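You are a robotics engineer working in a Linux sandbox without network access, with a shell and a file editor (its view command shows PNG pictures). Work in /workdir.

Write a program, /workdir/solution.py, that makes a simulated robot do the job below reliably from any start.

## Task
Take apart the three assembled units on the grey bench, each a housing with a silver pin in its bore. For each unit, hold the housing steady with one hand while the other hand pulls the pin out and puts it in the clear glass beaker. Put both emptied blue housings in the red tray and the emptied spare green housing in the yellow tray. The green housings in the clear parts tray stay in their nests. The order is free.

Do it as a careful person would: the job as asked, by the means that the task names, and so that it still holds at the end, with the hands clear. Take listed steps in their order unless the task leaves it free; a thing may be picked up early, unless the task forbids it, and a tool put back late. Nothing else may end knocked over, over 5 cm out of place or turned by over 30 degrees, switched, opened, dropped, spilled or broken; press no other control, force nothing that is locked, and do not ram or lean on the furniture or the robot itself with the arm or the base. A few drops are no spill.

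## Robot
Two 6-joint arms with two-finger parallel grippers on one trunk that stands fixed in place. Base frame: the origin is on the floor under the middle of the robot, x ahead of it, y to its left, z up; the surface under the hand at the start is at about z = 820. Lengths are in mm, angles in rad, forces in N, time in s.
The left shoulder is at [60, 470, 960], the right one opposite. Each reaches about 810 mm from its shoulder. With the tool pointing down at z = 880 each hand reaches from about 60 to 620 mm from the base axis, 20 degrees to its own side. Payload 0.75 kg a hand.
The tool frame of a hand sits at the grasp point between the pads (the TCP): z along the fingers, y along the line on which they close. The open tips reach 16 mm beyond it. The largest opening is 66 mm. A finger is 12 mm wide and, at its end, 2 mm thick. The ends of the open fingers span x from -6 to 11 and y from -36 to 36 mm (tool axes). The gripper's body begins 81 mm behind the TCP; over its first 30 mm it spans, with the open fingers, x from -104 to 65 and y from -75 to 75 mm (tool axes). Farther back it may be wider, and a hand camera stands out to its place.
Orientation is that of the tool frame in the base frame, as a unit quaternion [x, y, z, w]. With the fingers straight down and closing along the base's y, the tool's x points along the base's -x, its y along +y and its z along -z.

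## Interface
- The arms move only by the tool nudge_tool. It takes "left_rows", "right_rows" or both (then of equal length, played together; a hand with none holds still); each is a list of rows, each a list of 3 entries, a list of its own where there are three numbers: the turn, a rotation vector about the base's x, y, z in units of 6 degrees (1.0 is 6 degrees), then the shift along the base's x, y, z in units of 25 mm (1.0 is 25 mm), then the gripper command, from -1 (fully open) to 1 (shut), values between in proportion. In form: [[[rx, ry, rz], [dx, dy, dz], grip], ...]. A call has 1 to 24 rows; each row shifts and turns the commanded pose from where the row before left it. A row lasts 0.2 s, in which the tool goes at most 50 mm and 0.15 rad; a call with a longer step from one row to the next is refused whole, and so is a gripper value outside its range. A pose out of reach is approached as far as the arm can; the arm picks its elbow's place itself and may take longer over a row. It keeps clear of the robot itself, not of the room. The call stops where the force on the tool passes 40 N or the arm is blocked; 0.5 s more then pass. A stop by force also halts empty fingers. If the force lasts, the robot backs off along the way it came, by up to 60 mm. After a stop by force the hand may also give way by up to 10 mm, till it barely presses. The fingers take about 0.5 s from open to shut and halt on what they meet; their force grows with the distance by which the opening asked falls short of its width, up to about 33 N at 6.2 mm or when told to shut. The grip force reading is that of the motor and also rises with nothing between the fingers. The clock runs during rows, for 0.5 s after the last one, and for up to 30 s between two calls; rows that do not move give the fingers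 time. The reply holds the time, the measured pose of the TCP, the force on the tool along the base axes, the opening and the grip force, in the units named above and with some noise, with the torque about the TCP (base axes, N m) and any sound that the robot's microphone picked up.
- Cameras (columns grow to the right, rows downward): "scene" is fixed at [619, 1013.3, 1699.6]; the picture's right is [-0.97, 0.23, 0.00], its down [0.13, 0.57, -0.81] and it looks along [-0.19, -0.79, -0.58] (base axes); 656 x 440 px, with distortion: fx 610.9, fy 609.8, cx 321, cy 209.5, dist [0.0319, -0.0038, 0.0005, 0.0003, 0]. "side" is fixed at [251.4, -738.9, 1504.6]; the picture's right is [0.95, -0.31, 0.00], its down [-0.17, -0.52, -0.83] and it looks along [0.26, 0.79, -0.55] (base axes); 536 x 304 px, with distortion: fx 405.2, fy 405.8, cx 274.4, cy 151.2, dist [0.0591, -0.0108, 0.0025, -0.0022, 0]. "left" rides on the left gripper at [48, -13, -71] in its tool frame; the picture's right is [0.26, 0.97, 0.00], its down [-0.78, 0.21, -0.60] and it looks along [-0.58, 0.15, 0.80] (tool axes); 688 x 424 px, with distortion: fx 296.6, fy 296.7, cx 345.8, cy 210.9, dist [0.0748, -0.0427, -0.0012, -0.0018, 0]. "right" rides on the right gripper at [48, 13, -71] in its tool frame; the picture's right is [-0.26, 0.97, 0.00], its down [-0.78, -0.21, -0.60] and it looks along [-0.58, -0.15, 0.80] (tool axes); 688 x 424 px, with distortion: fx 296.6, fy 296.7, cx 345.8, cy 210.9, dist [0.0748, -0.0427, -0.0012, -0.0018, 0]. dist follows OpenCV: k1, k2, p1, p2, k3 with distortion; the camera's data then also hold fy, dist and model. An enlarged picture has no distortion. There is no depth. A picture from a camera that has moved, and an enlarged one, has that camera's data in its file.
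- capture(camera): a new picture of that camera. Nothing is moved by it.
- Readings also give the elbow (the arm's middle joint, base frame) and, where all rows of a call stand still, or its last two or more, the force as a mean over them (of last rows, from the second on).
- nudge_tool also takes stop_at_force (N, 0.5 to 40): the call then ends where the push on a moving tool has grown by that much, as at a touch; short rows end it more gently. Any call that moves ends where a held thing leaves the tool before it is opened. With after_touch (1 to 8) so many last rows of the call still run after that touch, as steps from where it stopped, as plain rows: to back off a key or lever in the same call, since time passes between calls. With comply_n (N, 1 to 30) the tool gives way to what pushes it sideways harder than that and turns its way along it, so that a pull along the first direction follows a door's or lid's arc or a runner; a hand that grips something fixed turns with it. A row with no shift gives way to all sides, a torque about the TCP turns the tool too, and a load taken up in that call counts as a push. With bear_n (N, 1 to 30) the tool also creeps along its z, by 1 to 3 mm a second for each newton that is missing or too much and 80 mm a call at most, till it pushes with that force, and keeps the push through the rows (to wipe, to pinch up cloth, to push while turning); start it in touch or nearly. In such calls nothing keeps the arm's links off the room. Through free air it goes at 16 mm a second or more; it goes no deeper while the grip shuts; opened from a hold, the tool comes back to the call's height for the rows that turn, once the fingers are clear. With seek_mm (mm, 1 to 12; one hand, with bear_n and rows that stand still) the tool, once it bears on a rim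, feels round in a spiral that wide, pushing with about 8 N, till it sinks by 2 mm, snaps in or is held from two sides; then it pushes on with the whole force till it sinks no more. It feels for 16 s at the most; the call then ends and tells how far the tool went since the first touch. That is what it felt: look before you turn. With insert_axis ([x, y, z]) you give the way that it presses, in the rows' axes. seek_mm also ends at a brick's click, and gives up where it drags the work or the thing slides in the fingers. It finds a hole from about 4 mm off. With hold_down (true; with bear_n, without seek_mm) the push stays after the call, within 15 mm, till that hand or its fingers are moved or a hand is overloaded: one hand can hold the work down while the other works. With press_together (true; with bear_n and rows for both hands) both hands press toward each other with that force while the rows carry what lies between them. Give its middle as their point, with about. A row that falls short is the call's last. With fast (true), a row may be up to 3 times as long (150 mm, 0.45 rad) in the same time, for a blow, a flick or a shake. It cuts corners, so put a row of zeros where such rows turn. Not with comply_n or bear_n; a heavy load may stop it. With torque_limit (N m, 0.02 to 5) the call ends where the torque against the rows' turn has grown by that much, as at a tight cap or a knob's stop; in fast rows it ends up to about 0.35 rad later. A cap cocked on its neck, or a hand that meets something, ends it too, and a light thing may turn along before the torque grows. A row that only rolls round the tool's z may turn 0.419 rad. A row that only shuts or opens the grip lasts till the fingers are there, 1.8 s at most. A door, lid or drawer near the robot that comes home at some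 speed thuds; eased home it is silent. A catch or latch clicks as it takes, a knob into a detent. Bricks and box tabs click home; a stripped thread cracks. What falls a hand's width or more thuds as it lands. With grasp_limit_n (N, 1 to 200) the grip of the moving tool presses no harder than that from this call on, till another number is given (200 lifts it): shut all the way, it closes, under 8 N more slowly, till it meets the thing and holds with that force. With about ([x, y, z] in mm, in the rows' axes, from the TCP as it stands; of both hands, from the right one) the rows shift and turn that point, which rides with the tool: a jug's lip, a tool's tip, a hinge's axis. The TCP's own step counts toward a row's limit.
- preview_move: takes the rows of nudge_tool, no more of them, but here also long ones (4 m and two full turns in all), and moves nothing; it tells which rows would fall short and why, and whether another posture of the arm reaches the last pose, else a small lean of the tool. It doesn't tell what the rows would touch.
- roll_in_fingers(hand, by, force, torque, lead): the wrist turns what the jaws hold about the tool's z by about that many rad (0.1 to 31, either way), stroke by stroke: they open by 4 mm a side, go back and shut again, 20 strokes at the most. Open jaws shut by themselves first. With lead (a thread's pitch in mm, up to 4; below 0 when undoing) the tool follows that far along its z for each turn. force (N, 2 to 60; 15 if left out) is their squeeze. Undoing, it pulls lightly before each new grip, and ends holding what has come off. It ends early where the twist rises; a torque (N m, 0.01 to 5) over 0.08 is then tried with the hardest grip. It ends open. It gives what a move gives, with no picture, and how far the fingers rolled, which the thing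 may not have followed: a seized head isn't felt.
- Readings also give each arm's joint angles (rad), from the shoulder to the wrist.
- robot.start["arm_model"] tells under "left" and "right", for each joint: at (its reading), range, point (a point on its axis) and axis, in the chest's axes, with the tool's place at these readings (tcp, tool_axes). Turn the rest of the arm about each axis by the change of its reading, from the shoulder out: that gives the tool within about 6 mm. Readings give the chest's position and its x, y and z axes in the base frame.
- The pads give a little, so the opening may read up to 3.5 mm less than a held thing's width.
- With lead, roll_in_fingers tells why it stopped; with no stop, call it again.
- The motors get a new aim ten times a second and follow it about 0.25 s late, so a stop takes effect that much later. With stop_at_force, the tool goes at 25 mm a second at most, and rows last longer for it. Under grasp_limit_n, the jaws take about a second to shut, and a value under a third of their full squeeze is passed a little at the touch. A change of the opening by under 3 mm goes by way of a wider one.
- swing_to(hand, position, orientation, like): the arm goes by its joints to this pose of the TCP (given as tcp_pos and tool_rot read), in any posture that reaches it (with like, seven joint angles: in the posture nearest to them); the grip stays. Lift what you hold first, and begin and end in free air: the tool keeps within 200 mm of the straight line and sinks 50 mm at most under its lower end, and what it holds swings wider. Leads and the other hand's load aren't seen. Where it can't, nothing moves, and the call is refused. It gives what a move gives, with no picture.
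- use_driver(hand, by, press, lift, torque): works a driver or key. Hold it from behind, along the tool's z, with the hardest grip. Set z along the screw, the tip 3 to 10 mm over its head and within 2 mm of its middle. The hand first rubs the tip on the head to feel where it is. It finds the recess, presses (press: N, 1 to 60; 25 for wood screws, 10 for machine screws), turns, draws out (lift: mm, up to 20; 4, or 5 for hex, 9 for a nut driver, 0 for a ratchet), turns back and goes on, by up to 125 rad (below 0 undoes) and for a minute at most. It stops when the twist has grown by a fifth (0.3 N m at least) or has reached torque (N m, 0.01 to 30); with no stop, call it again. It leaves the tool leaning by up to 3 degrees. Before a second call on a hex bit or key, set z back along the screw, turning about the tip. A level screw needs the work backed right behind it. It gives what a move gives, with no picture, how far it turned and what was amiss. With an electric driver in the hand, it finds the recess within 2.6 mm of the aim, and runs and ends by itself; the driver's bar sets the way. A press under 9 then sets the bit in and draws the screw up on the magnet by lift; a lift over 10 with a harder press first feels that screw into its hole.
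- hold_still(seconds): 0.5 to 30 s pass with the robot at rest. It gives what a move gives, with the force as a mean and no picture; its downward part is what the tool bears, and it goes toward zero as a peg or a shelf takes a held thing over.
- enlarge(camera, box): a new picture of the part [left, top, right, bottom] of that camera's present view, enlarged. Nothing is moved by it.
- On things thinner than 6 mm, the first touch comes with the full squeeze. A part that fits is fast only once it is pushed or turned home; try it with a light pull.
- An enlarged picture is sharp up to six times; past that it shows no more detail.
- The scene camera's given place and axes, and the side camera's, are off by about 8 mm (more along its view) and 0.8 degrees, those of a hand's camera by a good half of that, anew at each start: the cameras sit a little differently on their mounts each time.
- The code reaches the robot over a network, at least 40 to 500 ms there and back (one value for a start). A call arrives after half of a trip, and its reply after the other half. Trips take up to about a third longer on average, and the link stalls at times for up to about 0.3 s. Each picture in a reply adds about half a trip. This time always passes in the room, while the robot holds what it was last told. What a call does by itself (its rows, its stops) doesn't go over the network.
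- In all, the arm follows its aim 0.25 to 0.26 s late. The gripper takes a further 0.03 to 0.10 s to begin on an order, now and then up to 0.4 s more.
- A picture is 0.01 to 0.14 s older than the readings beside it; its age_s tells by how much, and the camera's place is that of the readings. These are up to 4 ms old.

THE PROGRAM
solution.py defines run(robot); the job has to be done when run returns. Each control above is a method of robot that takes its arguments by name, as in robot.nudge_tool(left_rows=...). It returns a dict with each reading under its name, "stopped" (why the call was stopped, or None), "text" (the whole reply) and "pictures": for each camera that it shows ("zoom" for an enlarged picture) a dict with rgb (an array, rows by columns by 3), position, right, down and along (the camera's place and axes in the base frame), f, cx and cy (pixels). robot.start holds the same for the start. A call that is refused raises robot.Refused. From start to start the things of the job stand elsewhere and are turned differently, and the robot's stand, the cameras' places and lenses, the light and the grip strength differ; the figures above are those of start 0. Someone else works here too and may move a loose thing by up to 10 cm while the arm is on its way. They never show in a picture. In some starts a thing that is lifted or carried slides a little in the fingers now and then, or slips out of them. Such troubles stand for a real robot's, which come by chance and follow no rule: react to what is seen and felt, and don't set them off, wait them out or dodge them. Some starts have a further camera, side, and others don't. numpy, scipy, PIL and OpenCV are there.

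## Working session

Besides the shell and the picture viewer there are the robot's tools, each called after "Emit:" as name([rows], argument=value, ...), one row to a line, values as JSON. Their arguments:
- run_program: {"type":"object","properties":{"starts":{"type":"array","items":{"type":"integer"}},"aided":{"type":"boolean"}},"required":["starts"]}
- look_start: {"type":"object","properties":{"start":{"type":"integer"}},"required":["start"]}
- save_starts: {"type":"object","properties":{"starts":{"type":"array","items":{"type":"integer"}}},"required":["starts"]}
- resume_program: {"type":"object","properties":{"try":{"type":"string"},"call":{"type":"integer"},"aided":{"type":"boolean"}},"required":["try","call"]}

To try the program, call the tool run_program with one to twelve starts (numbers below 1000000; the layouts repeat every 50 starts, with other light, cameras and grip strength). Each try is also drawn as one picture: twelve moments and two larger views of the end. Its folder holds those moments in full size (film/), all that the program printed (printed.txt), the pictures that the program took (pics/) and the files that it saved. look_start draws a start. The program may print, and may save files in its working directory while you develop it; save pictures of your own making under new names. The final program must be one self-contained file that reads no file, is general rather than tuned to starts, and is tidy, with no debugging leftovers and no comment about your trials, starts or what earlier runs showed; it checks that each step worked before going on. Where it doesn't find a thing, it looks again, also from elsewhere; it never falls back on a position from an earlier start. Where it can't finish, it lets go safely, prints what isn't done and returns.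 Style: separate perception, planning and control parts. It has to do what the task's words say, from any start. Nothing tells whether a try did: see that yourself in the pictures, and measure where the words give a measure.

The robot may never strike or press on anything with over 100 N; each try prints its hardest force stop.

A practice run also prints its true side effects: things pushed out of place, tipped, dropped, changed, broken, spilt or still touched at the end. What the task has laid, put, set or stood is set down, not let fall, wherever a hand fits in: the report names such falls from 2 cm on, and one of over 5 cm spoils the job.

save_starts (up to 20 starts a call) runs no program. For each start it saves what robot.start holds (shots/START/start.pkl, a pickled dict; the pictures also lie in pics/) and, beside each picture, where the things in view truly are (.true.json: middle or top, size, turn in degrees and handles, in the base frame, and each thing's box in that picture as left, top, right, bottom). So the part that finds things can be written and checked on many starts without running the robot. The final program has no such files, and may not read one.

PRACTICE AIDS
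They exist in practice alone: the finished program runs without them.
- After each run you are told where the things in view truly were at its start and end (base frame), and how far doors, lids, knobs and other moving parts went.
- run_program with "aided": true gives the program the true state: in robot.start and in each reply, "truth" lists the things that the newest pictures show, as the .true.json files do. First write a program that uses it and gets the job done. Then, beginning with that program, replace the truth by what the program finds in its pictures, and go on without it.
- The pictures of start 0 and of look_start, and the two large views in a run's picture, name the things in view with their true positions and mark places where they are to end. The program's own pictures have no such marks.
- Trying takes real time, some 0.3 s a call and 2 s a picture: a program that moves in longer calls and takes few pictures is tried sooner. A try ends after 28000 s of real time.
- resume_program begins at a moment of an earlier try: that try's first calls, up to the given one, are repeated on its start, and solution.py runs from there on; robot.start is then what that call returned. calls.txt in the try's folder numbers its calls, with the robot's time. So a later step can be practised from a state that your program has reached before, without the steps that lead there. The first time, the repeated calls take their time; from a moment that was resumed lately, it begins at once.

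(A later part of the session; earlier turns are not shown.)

View /workdir/dev/m1.png

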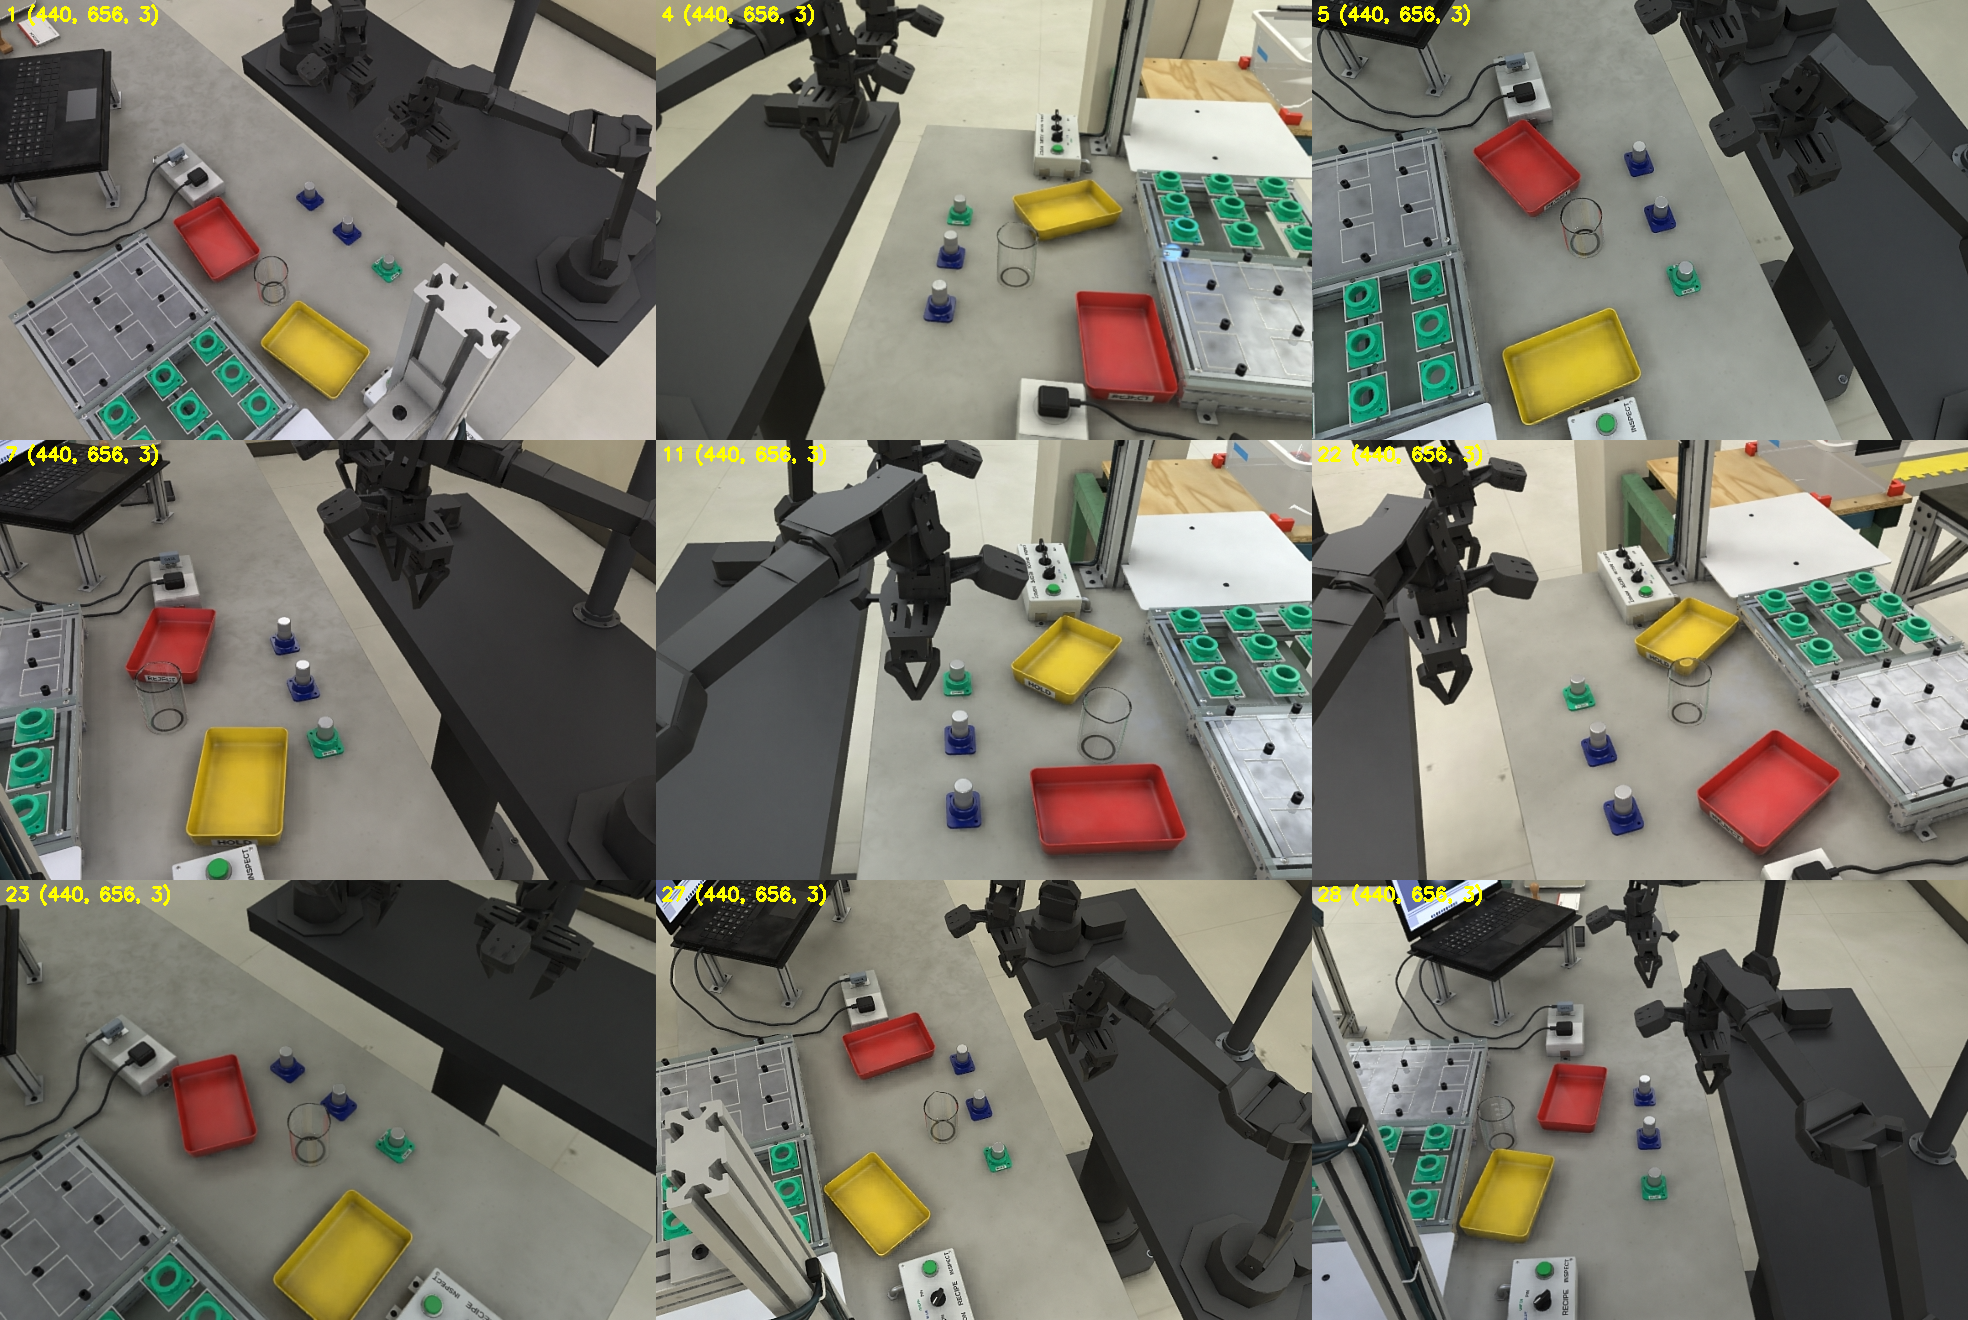

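View /workdir/dev/m2.png

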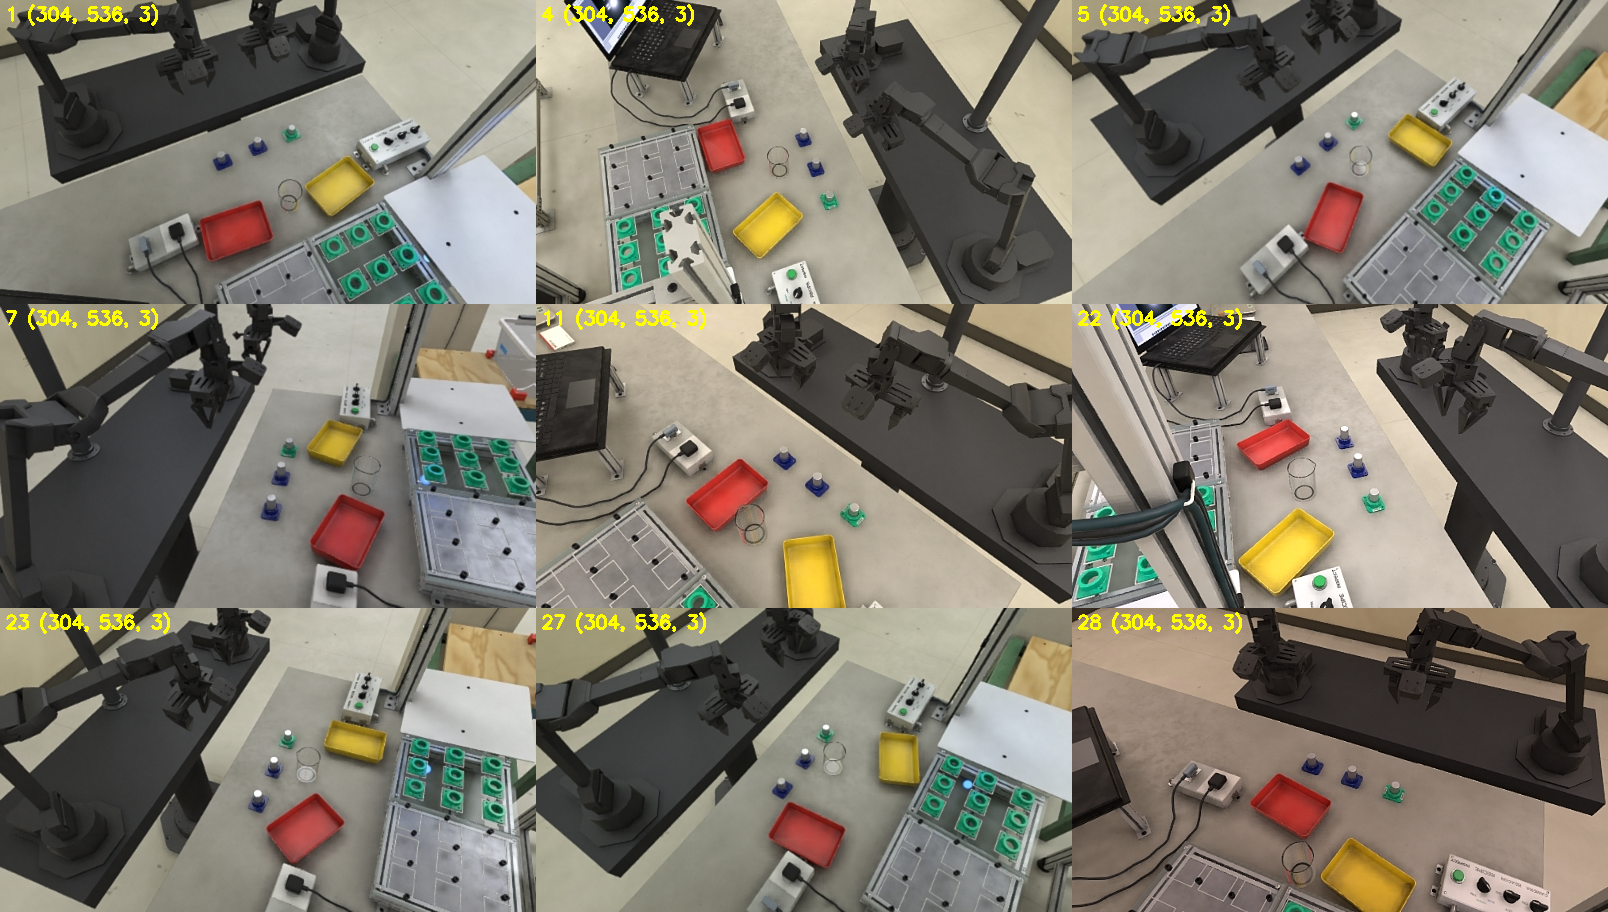

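View /workdir/dev/m3.png

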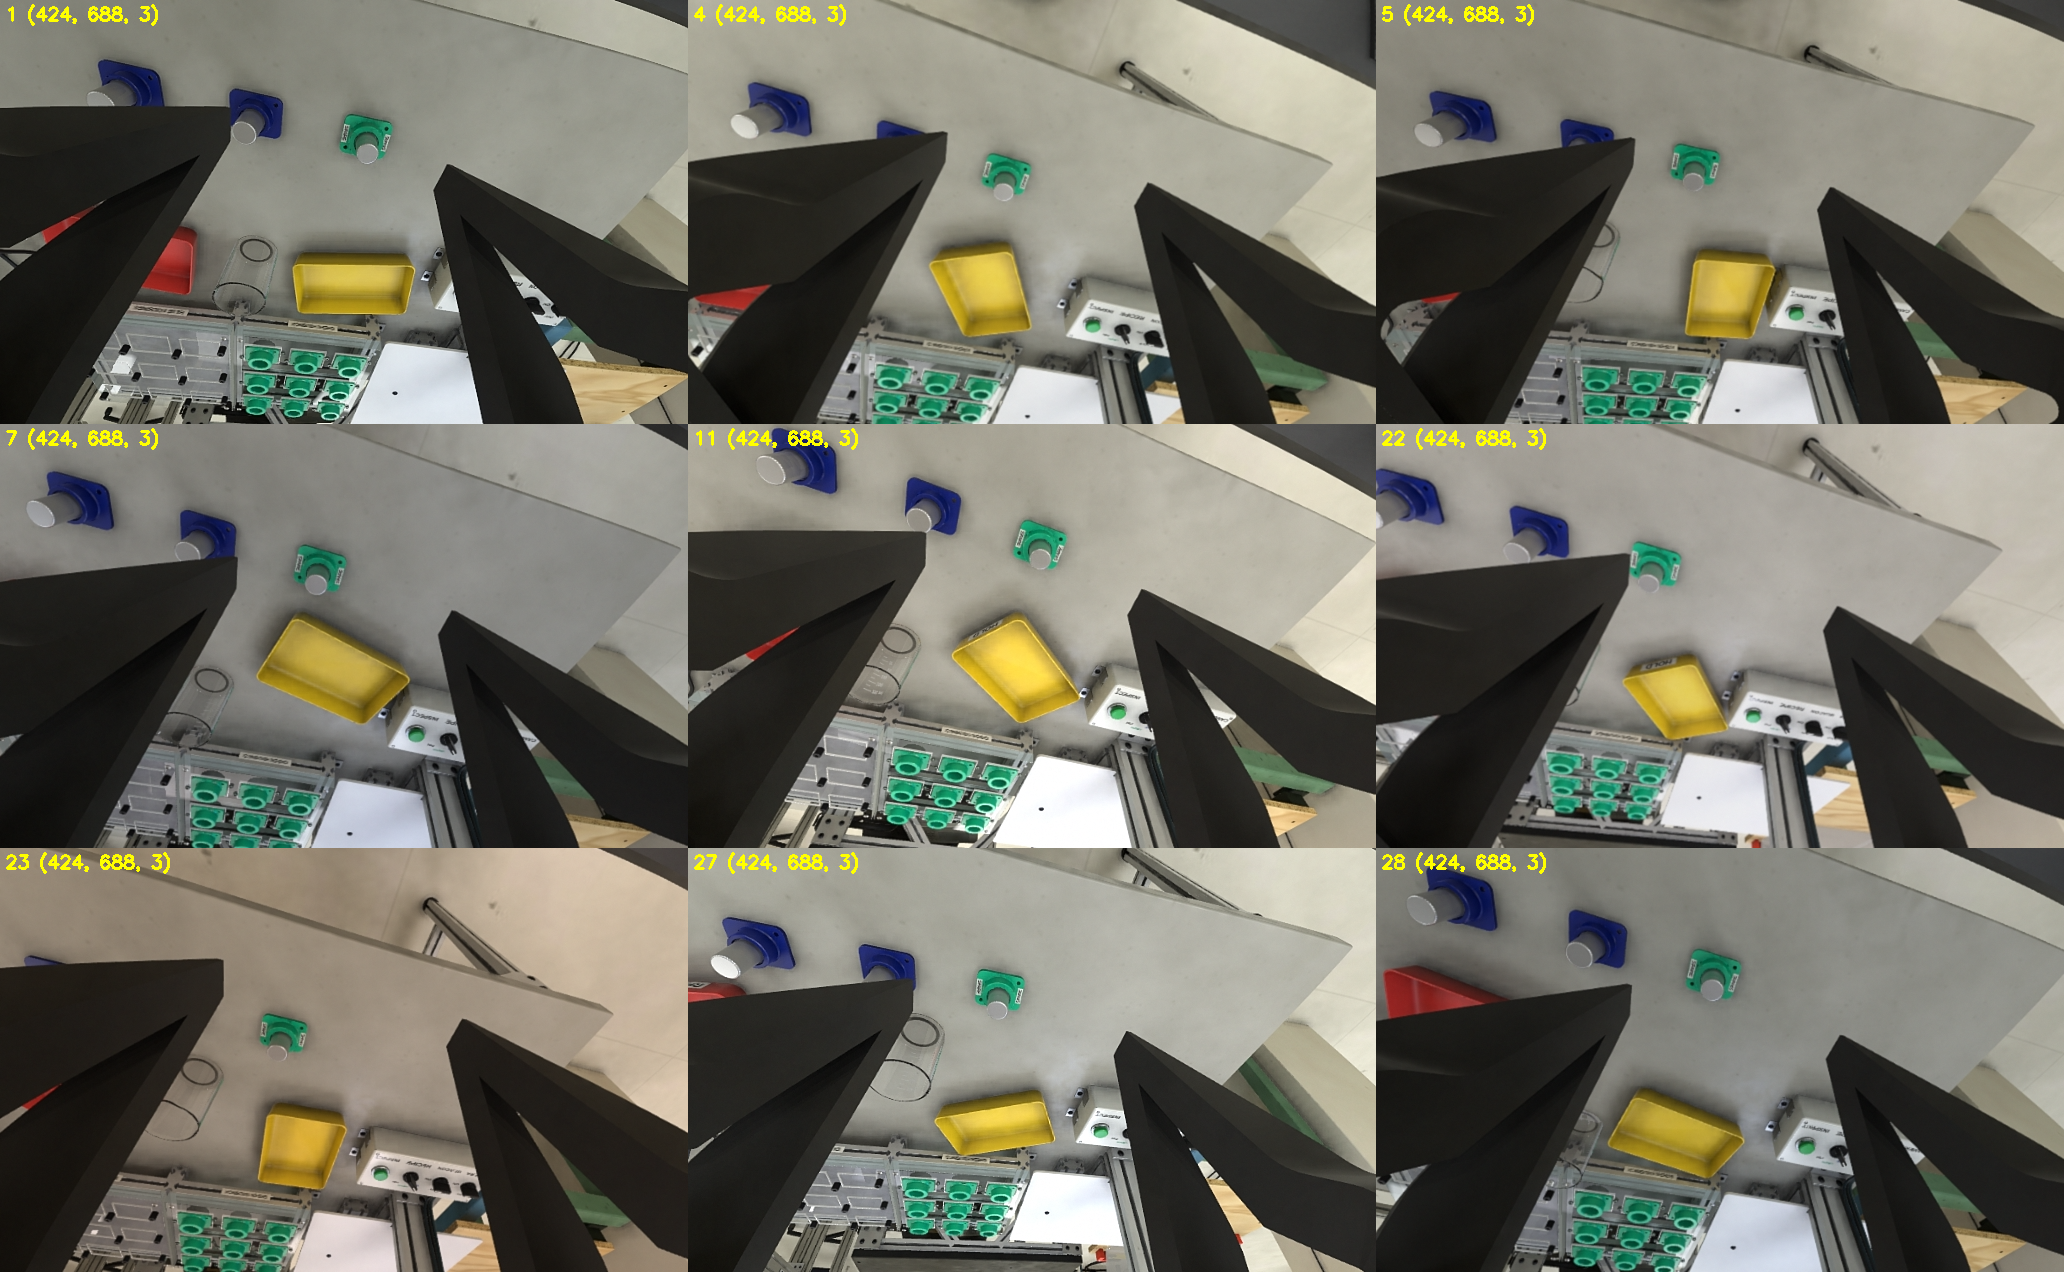

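```bash
cd /workdir; cat > solution.py <<'E'
import numpy as np, pickle, time
def proj(p,X):
    d=np.asarray(X,float)-p['position']; z=d@p['along']
    return np.array([p['cx']+p['f']*(d@p['right'])/z, p['cy']+p['f']*(d@p['down'])/z])
def show(r):
    print({k:v for k,v in r.items() if k not in('pictures','truth','text','arm_model') and 'left' not in k and 'chest' not in k}, list(r.get('pictures',{})))
def run(robot):
    S=robot.start; log=[]
    print(dir(robot))
    for cam in ('scene','side'):
        p=S['pictures'][cam]
        for X,h in (([360,-150,845],32),([360,110,845],32),([574,-46,867],55),(np.array(S['right_tcp_pos'])+[0,0,50],110)):
            u,v=proj(p,X); h=h*p['f']/600
            r=robot.enlarge(camera=cam,box=[int(max(0,u-h)),int(max(0,v-h)),int(u+h),int(v+h)]); log.append(r)
            z=r['pictures']['zoom']; print({k:(v if k!='rgb' else v.shape) for k,v in z.items()})
    print(r['text'])
    r=robot.nudge_tool(right_rows=[[[0,0,0],[0,0,-1],-1]]*4); print(r['text']); show(r); log.append(r)
    for i in range(3):
        r=robot.nudge_tool(right_rows=[[[0,0,0],[0,0,0],-1]]*2); show(r)
    for i in range(4):
        r=robot.nudge_tool(right_rows=[[[0,0,0],[0.08,0,0],-1]]*1); show(r)
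    for i in range(4):
        r=robot.nudge_tool(right_rows=[[[0,0,0],[0,0,0.08],-1]]*1); show(r)
    r=robot.hold_still(seconds=1); print(r['text'])
    r=robot.preview_move(right_rows=[[[0,0,0],[20,0,0],-1]]); print(r)
    r=robot.capture(camera='right'); print(r['text']); log.append(r)
    pickle.dump(log,open('log.pkl','wb'))
E
```

```text
(no output)
```

Emit:
run_program(starts=[11], aided=true)

```text
start 11: the program ran to its end; ended at 20 s after 23 calls; force stops 0; side effects: none; picture: runs/003_start11/film.png
truly, at the start (base frame, mm): bearing housing middle [360.0, -150.0, 831.0], turned -90.0 degrees; aluminium pin middle [360.0, -150.0, 848.0], turned -90.0 degrees; lab beaker middle [574.0, -46.0, 867.0], turned 83.0 degrees; bearing housing middle [360.0, -20.0, 831.0], turned -90.0 degrees; aluminium pin middle [360.0, -20.0, 848.0], turned -90.0 degrees; spare bearing housing middle [360.0, 110.0, 830.0], turned -90.0 degrees; short aluminium pin middle [360.0, 110.0, 844.0], turned -90.0 degrees; reject tray middle [550.0, -170.0, 837.0], turned -90.0 degrees; hold tray middle [557.0, 148.0, 837.0], turned -39.0 degrees; laptop power plug middle [540.0, -347.0, 865.0], turned 90.0 degrees; camera data plug middle [540.0, -433.0, 877.0], turned 90.0 degrees; inspect button middle [555.0, 312.0, 880.0], slid to -0.0 (shut 0.0, open 4.0)
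truly, at the end (base frame, mm): bearing housing middle [360.0, -150.0, 831.0], turned -90.0 degrees; aluminium pin middle [360.0, -150.0, 848.0], turned -90.0 degrees; lab beaker middle [574.0, -46.0, 867.0], turned 83.0 degrees; bearing housing middle [360.0, -20.0, 831.0], turned -90.0 degrees; aluminium pin middle [360.0, -20.0, 848.0], turned -90.0 degrees; spare bearing housing middle [360.0, 110.0, 830.0], turned -90.0 degrees; short aluminium pin middle [360.0, 110.0, 844.0], turned -90.0 degrees; reject tray middle [550.0, -170.0, 837.0], turned -90.0 degrees; hold tray middle [557.0, 148.0, 837.0], turned -39.0 degrees; laptop power plug middle [540.0, -347.0, 865.0], turned 90.0 degrees; camera data plug middle [540.0, -433.0, 877.0], turned 90.0 degrees; inspect button middle [555.0, 312.0, 880.0], slid to -0.0 (shut 0.0, open 4.0)
truly, parts that move: inspect button slides from 0 (shut) to 4 (open) mm: -0 at the start, -0 to -0 on the way, -0 at the end
ight_wrist_force: [-6.6, -8.3, -5.7]
right_mean force: [-7.51, -8.21, -6.18]
right_ft_torque: [0.27, -0.31, -0.01]
right_grip_width: 65.8
right_gripper_force: 0.0
right_joint angles: [0.86, 0.14, 0.0, 1.564, 0.002, 1.447, 0.859]
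right_elbow: [128.1, -394.5, 1248.6]
chest position: [-0.1, -0.0, 960.0]
chest axes: [[1.0, 0.0, 0.0], [0.0, 1.0, 0.0], [0.0, 0.0, 1.0]]
{'stopped': None, 'text': 'right hand would fall short: row 1 (row 1: the arm is stretched; short by 299.0 mm and 0.0 rad; no clear posture reaches the last pose from here)', 'right hand would fall short': 'row 1 (row 1: the arm is stretched; short by 299.0 mm and 0.0 rad; no clear posture reaches the last pose from here)', 'truth': [{'name': 'bearing housing', 'centre': [360.0, -150.0, 831.0], 'size': [58.0, 48.0, 23.0], 'yaw': -90.0, 'tilt': 0, 'foot_top_z': [820.0, 843.0]}, {'name': 'aluminium pin', 'centre': [360.0, -150.0, 848.0], 'size': [25.0, 25.0, 57.0], 'yaw': -90.0, 'tilt': 0, 'foot_top_z': [820.0, 877.0]}, {'name': 'lab beaker', 'centre': [574.0, -46.0, 867.0], 'size': [75.0, 71.0, 95.0], 'yaw': 83.0, 'tilt': 0, 'foot_top_z': [820.0, 915.0]}, {'name': 'bearing housing', 'centre': [360.0, -20.0, 831.0], 'size': [58.0, 48.0, 23.0], 'yaw': -90.0, 'tilt': 0, 'foot_top_z': [820.0, 843.0]}, {'name': 'aluminium pin', 'centre': [360.0, -20.0, 848.0], 'size': [25.0, 25.0, 57.0], 'yaw': -90.0, 'tilt': 0, 'foot_top_z': [820.0, 877.0]}, {'name': 'spare bearing housing', 'centre': [360.0, 110.0, 830.0], 'size': [58.0, 48.0, 20.0], 'yaw': -90.0, 'tilt': 0, 'foot_top_z': [820.0, 840.0]}, {'name': 'short aluminium pin', 'centre': [360.0, 110.0, 844.0], 'size': [25.0, 25.0, 48.0], 'yaw': -90.0, 'tilt': 0, 'foot_top_z': [820.0, 868.0]}, {'name': 'reject tray', 'centre': [550.0, -170.0, 837.0], 'size': [125.0, 190.0, 35.0], 'yaw': -90.0, 'tilt': 0, 'foot_top_z': [820.0, 855.0]}, {'name': 'hold tray', 'centre': [557.0, 148.0, 837.0], 'size': [125.0, 190.0, 35.0], 'yaw': -39.0, 'tilt': 0, 'foot_top_z': [820.0, 855.0]}, {'name': 'laptop power plug',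 'centre': [540.0, -347.0, 865.0], 'size': [36.0, 40.0, 43.0], 'yaw': 90.0, 'tilt': 0, 'foot_top_z': [843.0, 886.0]}, {'name': 'camera data plug', 'centre': [540.0, -433.0, 877.0], 'size': [16.0, 40.0, 29.0], 'yaw': 90.0, 'tilt': 0, 'foot_top_z': [862.0, 891.0]}, {'name': 'inspect button', 'centre': [555.0, 312.0, 880.0], 'handles': [[555.0, 312.0, 884.0]], 'moves': 'slides', 'axis': [0.0, 0.0, -1.0], 'now': -0.0, 'shut_open': [0.0, 4.0]}], 'pictures': {}}
taken
```

```bash
cd /workdir; R=runs/003_start11; ls $R $R/pics $R/film; cat $R/calls.txt | cut -c1-200| head -30; cut -c1-420 $R/printed.txt | grep -v "^left\|^chest" | head -75
```

```text
runs/003_start11:
calls.txt
film
film.png
log.pkl
pics
printed.txt
solution.py

runs/003_start11/film:
00_0s.png
01_0s.png
02_5s.png
03_5s.png
04_5s.png
05_11s.png
06_11s.png
07_17s.png
08_17s.png
09_17s.png
10_20s.png
11_20s.png

runs/003_start11/pics:
000_left.json
000_left.png
000_right.json
000_right.png
000_scene.json
000_scene.png
000_side.json
000_side.png
001_zoom.json
001_zoom.png
002_zoom.json
002_zoom.png
003_zoom.json
003_zoom.png
004_zoom.json
004_zoom.png
005_zoom.json
005_zoom.png
006_zoom.json
006_zoom.png
007_zoom.json
007_zoom.png
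008_zoom.json
008_zoom.png
026_right.json
026_right.png
1 0.2 s enlarge
2 0.6 s enlarge
3 1.1 s enlarge
4 1.6 s enlarge
5 2.1 s enlarge
6 2.5 s enlarge
7 3.0 s enlarge
8 3.4 s enlarge
9 5.1 s nudge_tool
10 6.4 s nudge_tool
11 7.5 s nudge_tool
12 8.7 s nudge_tool
13 9.7 s nudge_tool
14 10.7 s nudge_tool
15 11.8 s nudge_tool
16 12.8 s nudge_tool
17 13.8 s nudge_tool
18 14.8 s nudge_tool
19 15.8 s nudge_tool
20 16.8 s nudge_tool
21 18.6 s hold_still
22 18.9 s preview_move
23 19.2 s capture
['Refused', '__class__', '__delattr__', '__dict__', '__dir__', '__doc__', '__eq__', '__firstlineno__', '__format__', '__ge__', '__getattr__', '__getattribute__', '__getstate__', '__gt__', '__hash__', '__init__', '__init_subclass__', '__le__', '__lt__', '__module__', '__ne__', '__new__', '__reduce__', '__reduce_ex__', '__repr__', '__setattr__', '__sizeof__', '__static_attributes__', '__str__', '__subclasshook__', '__w
{'position': array([ 338.2, -661.5, 1534.7]), 'right': array([ 0.9964, -0.0852,  0.    ]), 'down': array([-0.0543, -0.6353, -0.7704]), 'along': array([ 0.0656,  0.7676, -0.6376]), 'f': 4181.0, 'cx': 439.2, 'cy': -805.3, 'age_s': 0.024, 'rgb': (444, 656, 3)}
{'position': array([ 338.2, -661.5, 1534.7]), 'right': array([ 0.9964, -0.0852,  0.    ]), 'down': array([-0.0543, -0.6353, -0.7704]), 'along': array([ 0.0656,  0.7676, -0.6376]), 'f': 4153.7, 'cx': 507.7, 'cy': 66.1, 'age_s': 0.022, 'rgb': (444, 656, 3)}
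{'position': array([ 338.2, -661.5, 1534.7]), 'right': array([ 0.9964, -0.0852,  0.    ]), 'down': array([-0.0543, -0.6353, -0.7704]), 'along': array([ 0.0656,  0.7676, -0.6376]), 'f': 2420.1, 'cx': -150.8, 'cy': -70.4, 'age_s': 0.013, 'rgb': (444, 656, 3)}
{'position': array([ 338.2, -661.5, 1534.7]), 'right': array([ 0.9964, -0.0852,  0.    ]), 'down': array([-0.0543, -0.6353, -0.7704]), 'along': array([ 0.0656,  0.7676, -0.6376]), 'f': 1209.1, 'cx': 460.5, 'cy': 257.1, 'age_s': 0.018, 'rgb': (444, 656, 3)}
{'position': array([ 755.6,  331.2, 1723.7]), 'right': array([-0.6865,  0.7271,  0.    ]), 'down': array([ 0.5957,  0.5624, -0.5735]), 'along': array([-0.417 , -0.3937, -0.8192]), 'f': 2820.3, 'cx': 477.4, 'cy': 162.5, 'age_s': 0.027, 'rgb': (306, 536, 3)}
{'position': array([ 755.6,  331.2, 1723.7]), 'right': array([-0.6865,  0.7271,  0.    ]), 'down': array([ 0.5957,  0.5624, -0.5735]), 'along': array([-0.417 , -0.3937, -0.8192]), 'f': 2906.7, 'cx': -56.5, 'cy': -273.8, 'age_s': 0.021, 'rgb': (306, 536, 3)}
{'position': array([ 755.6,  331.2, 1723.7]), 'right': array([-0.6865,  0.7271,  0.    ]), 'down': array([ 0.5957,  0.5624, -0.5735]), 'along': array([-0.417 , -0.3937, -0.8192]), 'f': 1693.5, 'cx': 541.8, 'cy': -154.1, 'age_s': 0.042, 'rgb': (306, 536, 3)}
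{'position': array([ 755.6,  331.2, 1723.7]), 'right': array([-0.6865,  0.7271,  0.    ]), 'down': array([ 0.5957,  0.5624, -0.5735]), 'along': array([-0.417 , -0.3937, -0.8192]), 'f': 909.5, 'cx': 331.4, 'cy': 370.7, 'age_s': 0.027, 'rgb': (306, 536, 3)}
2.47 times; it has an f, cx and cy of its own
time: 5.1
right_tcp_pos: [311.7, -167.5, 1002.0]
right_tool_rot: [-0.001, 1.0, -0.006, -0.006]
right_wrist_force: [7.0, 8.2, 5.3]
right_ft_torque: [-0.3, 0.17, 0.03]
right_grip_width: 65.8
right_gripper_force: 0.0
right_joint angles: [0.876, 0.14, 0.0, 1.588, 0.002, 1.431, 0.874]
right_elbow: [124.8, -391.0, 1251.4]
right joints allow a turn about the tool's z of: [2.094, -3.84]
{'stopped': None, 'time': 5.1, 'right_tcp_pos': [311.7, -167.5, 1002.0], 'right_tool_rot': [-0.001, 1.0, -0.006, -0.006], 'right_wrist_force': [7.0, 8.2, 5.3], 'right_ft_torque': [-0.3, 0.17, 0.03], 'right_grip_width': 65.8, 'right_gripper_force': 0.0, 'right_joint angles': [0.876, 0.14, 0.0, 1.588, 0.002, 1.431, 0.874], 'right_elbow': [124.8, -391.0, 1251.4], "right joints allow a turn about the tool's z of": [2.094
{'stopped': None, 'time': 6.4, 'right_tcp_pos': [311.7, -167.7, 1000.8], 'right_tool_rot': [-0.001, 1.0, -0.006, -0.006], 'right_wrist_force': [6.4, 9.0, 4.9], 'right_mean force': [6.97, 8.67, 4.88], 'right_ft_torque': [-0.35, 0.18, 0.01], 'right_grip_width': 65.8, 'right_gripper_force': 0.0, 'right_joint angles': [0.876, 0.14, 0.0, 1.593, 0.002, 1.428, 0.874], 'right_elbow': [124.8, -391.0, 1251.4], "right joints al
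{'stopped': None, 'time': 7.5, 'right_tcp_pos': [311.6, -167.9, 1000.6], 'right_tool_rot': [-0.001, 1.0, -0.006, -0.006], 'right_wrist_force': [5.1, 8.0, 3.9], 'right_mean force': [6.03, 8.06, 4.01], 'right_ft_torque': [-0.4, 0.16, 0.04], 'right_grip_width': 65.8, 'right_gripper_force': 0.0, 'right_joint angles': [0.876, 0.14, 0.0, 1.593, 0.002, 1.428, 0.874], 'right_elbow': [124.8, -391.0, 1251.4], "right joints all
{'stopped': None, 'time': 8.7, 'right_tcp_pos': [311.6, -168.0, 1000.5], 'right_tool_rot': [0.0, 1.0, -0.006, -0.006], 'right_wrist_force': [5.5, 7.5, 3.1], 'right_mean force': [5.96, 7.39, 3.53], 'right_ft_torque': [-0.31, 0.22, 0.02], 'right_grip_width': 65.8, 'right_gripper_force': 0.0, 'right_joint angles': [0.876, 0.14, 0.0, 1.595, 0.002, 1.428, 0.874], 'right_elbow': [124.8, -391.0, 1251.4], "right joints allow
{'stopped': None, 'time': 9.7, 'right_tcp_pos': [311.7, -168.4, 1000.5], 'right_tool_rot': [0.0, 1.0, -0.006, -0.006], 'right_wrist_force': [0.0, -0.1, -1.2], 'right_ft_torque': [-0.21, 0.04, -0.06], 'right_grip_width': 65.8, 'right_gripper_force': 0.0, 'right_joint angles': [0.874, 0.14, 0.0, 1.595, 0.002, 1.426, 0.873], 'right_elbow': [124.8, -391.0, 1251.4], "right joints allow a turn about the tool's z of": [2.09
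{'stopped': None, 'time': 10.7, 'right_tcp_pos': [313.5, -169.8, 1000.6], 'right_tool_rot': [-0.001, 1.0, -0.006, -0.006], 'right_wrist_force': [-5.8, -5.4, -4.4], 'right_ft_torque': [-0.04, 0.0, -0.01], 'right_grip_width': 65.8, 'right_gripper_force': 0.1, 'right_joint angles': [0.869, 0.14, 0.0, 1.593, 0.002, 1.426, 0.866], 'right_elbow': [123.2, -392.6, 1245.1], "right joints allow a turn about the tool's z of": [
{'stopped': None, 'time': 11.8, 'right_tcp_pos': [315.0, -170.1, 1001.4], 'right_tool_rot': [-0.001, 1.0, -0.005, -0.005], 'right_wrist_force': [-8.5, -9.3, -4.5], 'right_ft_torque': [-0.14, 0.0, -0.01], 'right_grip_width': 65.8, 'right_gripper_force': 0.0, 'right_joint angles': [0.866, 0.14, 0.0, 1.592, 0.002, 1.426, 0.862], 'right_elbow': [123.2, -392.6, 1245.1], "right joints allow a turn about the tool's z of": [
{'stopped': None, 'time': 12.8, 'right_tcp_pos': [316.7, -170.1, 1002.6], 'right_tool_rot': [-0.001, 1.0, -0.004, -0.005], 'right_wrist_force': [-9.1, -9.5, -5.2], 'right_ft_torque': [0.0, -0.05, 0.01], 'right_grip_width': 65.8, 'right_gripper_force': 0.0, 'right_joint angles': [0.862, 0.14, 0.0, 1.588, 0.002, 1.426, 0.859], 'right_elbow': [122.6, -394.7, 1248.5], "right joints allow a turn about the tool's z of": [2
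{'stopped': None, 'time': 13.8, 'right_tcp_pos': [317.9, -169.8, 1004.8], 'right_tool_rot': [-0.001, 1.0, -0.002, -0.003], 'right_wrist_force': [-9.4, -9.3, -7.5], 'right_ft_torque': [0.28, -0.36, -0.05], 'right_grip_width': 65.8, 'right_gripper_force': 0.0, 'right_joint angles': [0.86, 0.14, 0.0, 1.58, 0.002, 1.429, 0.859], 'right_elbow': [128.1, -394.5, 1248.6], "right joints allow a turn about the tool's z of": [2
{'stopped': None, 'time': 14.8, 'right_tcp_pos': [318.3, -169.3, 1006.8], 'right_tool_rot': [-0.001, 1.0, -0.002, -0.003], 'right_wrist_force': [-9.9, -10.3, -5.9], 'right_ft_torque': [0.26, -0.32, -0.02], 'right_grip_width': 65.8, 'right_gripper_force': 0.1, 'right_joint angles': [0.86, 0.14, 0.0, 1.573, 0.002, 1.436, 0.859], 'right_elbow': [128.1, -394.5, 1248.6], "right joints allow a turn about the tool's z of": 
{'stopped': None, 'time': 15.8, 'right_tcp_pos': [318.5, -169.0, 1008.6], 'right_tool_rot': [-0.001, 1.0, -0.002, -0.003], 'right_wrist_force': [-9.5, -10.5, -6.9], 'right_ft_torque': [0.28, -0.35, -0.03], 'right_grip_width': 65.8, 'right_gripper_force': 0.1, 'right_joint angles': [0.86, 0.14, 0.0, 1.566, 0.002, 1.442, 0.859], 'right_elbow': [128.1, -394.5, 1248.6], "right joints allow a turn about the tool's z of": 
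{'stopped': None, 'time': 16.8, 'right_tcp_pos': [317.9, -169.6, 1008.7], 'right_tool_rot': [-0.001, 1.0, -0.003, -0.004], 'right_wrist_force': [-9.0, -8.1, -6.7], 'right_ft_torque': [0.3, -0.34, -0.02], 'right_grip_width': 65.8, 'right_gripper_force': 0.0, 'right_joint angles': [0.86, 0.14, 0.0, 1.566, 0.002, 1.447, 0.859], 'right_elbow': [128.1, -394.5, 1248.6], "right joints allow a turn about the tool's z of": [2
time: 18.6
right_tcp_pos: [318.2, -169.4, 1009.1]
right_tool_rot: [-0.001, 1.0, -0.003, -0.004]
right_wrist_force: [-6.6, -8.3, -5.7]
right_mean force: [-7.51, -8.21, -6.18]
right_ft_torque: [0.27, -0.31, -0.01]
right_grip_width: 65.8
right_gripper_force: 0.0
right_joint angles: [0.86, 0.14, 0.0, 1.564, 0.002, 1.447, 0.859]
right_elbow: [128.1, -394.5, 1248.6]
{'stopped': None, 'text': 'right hand would fall short: row 1 (row 1: the arm is stretched; short by 299.0 mm and 0.0 rad; no clear posture reaches the last pose from here)', 'right hand would fall short': 'row 1 (row 1: the arm is stretched; short by 299.0 mm and 0.0 rad; no clear posture reaches the last pose from here)', 'truth': [{'name': 'bearing housing', 'centre': [360.0, -150.0, 831.0], 'size': [58.0, 48.0, 2
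taken
```

```bash
cd /workdir; cat > dev/cat.py <<'E'
import sys,cv2,numpy as np
# usage: cat.py out ncols scale files...
out=sys.argv[1]; n=int(sys.argv[2]); sc=float(sys.argv[3]); fs=sys.argv[4:]
ims=[cv2.imread(f) for f in fs]
ims=[cv2.resize(i,None,fx=sc,fy=sc,interpolation=cv2.INTER_AREA) for i in ims]
h=max(i.shape[0] for i in ims); w=max(i.shape[1] for i in ims)
M=np.zeros((h*((len(ims)+n-1)//n),w*n,3),np.uint8)
for k,i in enumerate(ims):
    cv2.putText(i,fs[k].split('/')[-1][:-4],(3,12),0,0.4,(0,255,255),1)
    M[k//n*h:k//n*h+i.shape[0],k%n*w:k%n*w+i.shape[1]]=i
cv2.imwrite(out,M)
E
P=runs/003_start11/pics; python3 dev/cat.py dev/m.png 2 1 $P/00[1-4]_zoom.png $P/00[78]_zoom.png
```

```text
(no output)
```

View /workdir/dev/m.png

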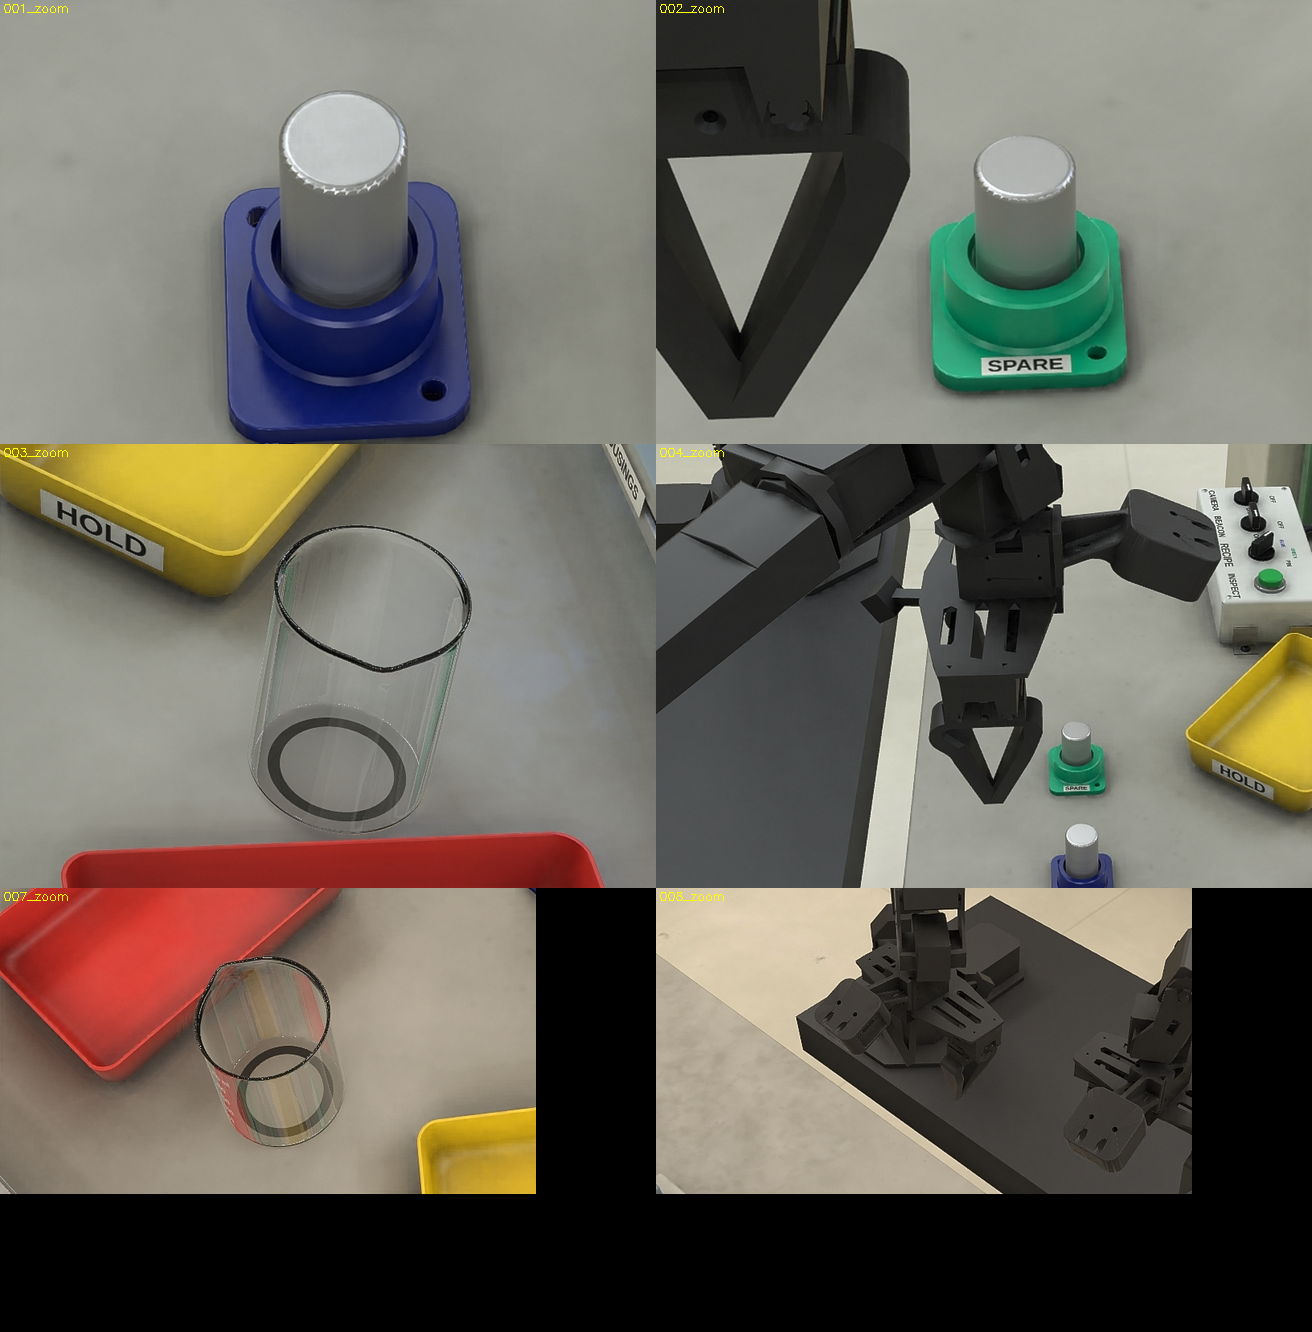

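```bash
cd /workdir; cat > dev/lib0.py <<'E'
import numpy as np, pickle, cv2
from scipy.spatial.transform import Rotation as Rot
np.set_printoptions(precision=1,suppress=True,linewidth=200)
SH={'left':np.array([60,470,960.]),'right':np.array([60,-470,960.])}
def proj(p,X):
    d=np.asarray(X,float)-p['position']; z=d@p['along']
    return np.array([p['cx']+p['f']*(d@p['right'])/z, p['cy']+p['f']*(d@p['down'])/z])
def tool_rot(head,tilt,roll=0):
    """head: azimuth the fingers lean toward (deg), tilt from vertical (deg)"""
    R0=np.array([[-1,0,0],[0,1,0],[0,0,-1.]])
    return Rot.from_euler('z',head,degrees=True).as_matrix()@Rot.from_euler('y',-tilt,degrees=True).as_matrix()@R0@Rot.from_euler('z',roll,degrees=True).as_matrix()
def heading(h,P):
    d=np.asarray(P)[:2]-SH[h][:2]; return np.degrees(np.arctan2(d[1],d[0]))
class Bot:
    def __init__(s,robot):
        s.r=robot; s.st=dict(robot.start); s.grip={'left':-1,'right':-1}; s.log=[]
    def upd(s,r,tag=''):
        s.st.update({k:v for k,v in r.items() if k!='pictures'}); 
        e={k:v for k,v in s.st.items() if k not in('pictures','arm_model')}; e['tag']=tag; e['pictures']=r.get('pictures',{}); s.log.append(e)
        if r.get('stopped'): print('STOP',r['stopped'])
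        for k in r:
            if 'sound' in k or 'hear' in k or 'micro' in k: print('SOUND',k,r[k])
        return r
    def pose(s,h): return np.array(s.st[h+'_tcp_pos']),Rot.from_quat(s.st[h+'_tool_rot']).as_matrix()
    def rel(s,h,dp,rv=(0,0,0),step=35,astep=0.12,n=None,**kw):
        dp=np.asarray(dp,float); rv=np.asarray(rv,float)
        n=n or int(max(1,np.ceil(np.linalg.norm(dp)/step),np.ceil(np.linalg.norm(rv)/astep)))
        row=[(rv/n/np.radians(6)).tolist(),(dp/n/25).tolist(),s.grip[h]]
        while n>0:
            r=s.upd(s.r.nudge_tool(**{h+'_rows':[row]*min(n,24)},**kw)); n-=24
            if r['stopped']: break
        return r
    def go(s,h,P,R=None,it=2,**kw):
        for i in range(it):
            p,R0=s.pose(h); rv=np.zeros(3) if R is None else Rot.from_matrix(R@R0.T).as_rotvec()
            if i and np.linalg.norm(P-p)<1.5 and np.linalg.norm(rv)<0.01: break
            r=s.rel(h,np.asarray(P)-p,rv,**kw)
            if r['stopped']: break
        return r
    def setgrip(s,h,g,n=1,**kw):
        s.grip[h]=g; return s.upd(s.r.nudge_tool(**{h+'_rows':[[[0,0,0],[0,0,0],g]]*n},**kw))
    def cap(s,cam,tag=''): return s.upd(s.r.capture(camera=cam),tag)['pictures'][cam]
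    def zoom(s,cam,X,half_mm,tag=''):
        p=s.r.start['pictures'][cam] if cam in('scene','side') else None
        u,v=proj(p,X); k=half_mm*p['f']/np.linalg.norm(np.asarray(X)-p['position']); H,W=p['rgb'].shape[:2]
        box=[int(max(0,u-k*W/H)),int(max(0,v-k)),int(min(W,u+k*W/H)),int(min(H,v+k))]
        return s.upd(s.r.enlarge(camera=cam,box=box),tag)['pictures']['zoom']
    def show(s,h,t=''):
        print(t,h,np.array(s.st[h+'_tcp_pos']),'F',np.array(s.st[h+'_wrist_force']),'w',s.st[h+'_grip_width'],'gf',s.st[h+'_gripper_force'],'q',np.round(s.st[h+'_joint angles'],2).tolist())
    def save(s): pickle.dump(s.log,open('log.pkl','wb'))
    def truth(s,name): return [t for t in s.st['truth'] if t['name']==name]
E
cat > dev/e1.py <<'E'
def run(robot):
    b=Bot(robot)
    try:
        cam=robot.start['pictures']['scene']
        # present the right gripper to the scene camera, from its -x side, +y side, +x side
        P=np.array([380,-150,1000.])
        b.go('left',np.array([300,300,1100.]),it=1)
        v=cam['position']-P; v/=np.linalg.norm(v)
        print(v)
        head=np.degrees(np.arctan2(-v[1],-v[0])); el=np.degrees(np.arcsin(v[2]))
        for g in (-1,0.24):
            b.grip['right']=g
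            for roll in (0,90):
                R=tool_rot(head+180,el,roll) if False else tool_rot(head,-el,roll)
                b.go('right',P,R); b.show('right')
                p,R=b.pose('right')
                b.zoom('scene',p-R[:,2]*70,120,f'g{g} roll{roll}')
                b.zoom('scene',p-R[:,2]*30,60,f'g{g} roll{roll}')
    finally: b.save()
E
cat dev/lib0.py dev/e1.py > solution.py; python3 - <<'E'
import pickle,numpy as np
for s in range(30):
    d=pickle.load(open(f'/workdir/shots/{s}/start.pkl','rb'))
    for c in ('scene','side'):
        p=d['pictures'][c]; v=p['position']-np.array([380,-100,1000]); 
        el=np.degrees(np.arcsin(v[2]/np.linalg.norm(v)))
        if el<38: print(s,c,round(el),round(np.degrees(np.arctan2(v[1],v[0]))),round(np.linalg.norm(v)))
E
```

```text
0 scene 32 78 1336
0 side 38 -101 824
2 side 31 89 1015
4 scene 35 -78 861
7 scene 30 75 1019
8 scene 32 69 1007
14 scene 35 43 968
14 side 37 104 1291
20 scene 34 105 964
22 side 34 66 1022
25 scene 38 42 917
25 side 33 106 869
```

```bash
cd /workdir; cat > dev/e1.py <<'E'
def run(robot):
    b=Bot(robot)
    try:
        cam=robot.start['pictures']['scene']
        b.go('right',np.array([230,-330,1100.]),it=1)
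        P=np.array([400,-30,960.])
        v=cam['position']-(P+[0,30,50]); v/=np.linalg.norm(v)
        head=np.degrees(np.arctan2(v[1],v[0])); el=np.degrees(np.arcsin(v[2])); print(head,el)
        for roll in (0,-90):
            for g in (-1,0.24):
                b.grip['left']=g
                R=tool_rot(head,el,roll)
                b.go('left',P,R); b.show('left')
                p,R=b.pose('left')
                b.zoom('scene',p-R[:,2]*70,120,f'g{g} roll{roll}')
                b.zoom('scene',p-R[:,2]*30,60,f'g{g} roll{roll}')
        # hand camera views of a unit from several postures
        for h,U in (('left',np.array([410,110,868.])),('right',np.array([410,-150,877.]))):
            b.grip[h]=-1
            if h=='right': b.go('left',np.array([260,300,1050.]),tool_rot(-40,0),it=1)
            for tilt in (0,20,40):
                for back in (150,60):
                    R=tool_rot(heading(h,U),tilt)
                    b.go(h,U-R[:,2]*back,R); b.show(h); b.cap(h,f'{h} t{tilt} b{back}')
    finally: b.save()
E
cat dev/lib0.py dev/e1.py > solution.py
```

```text
(no output)
```

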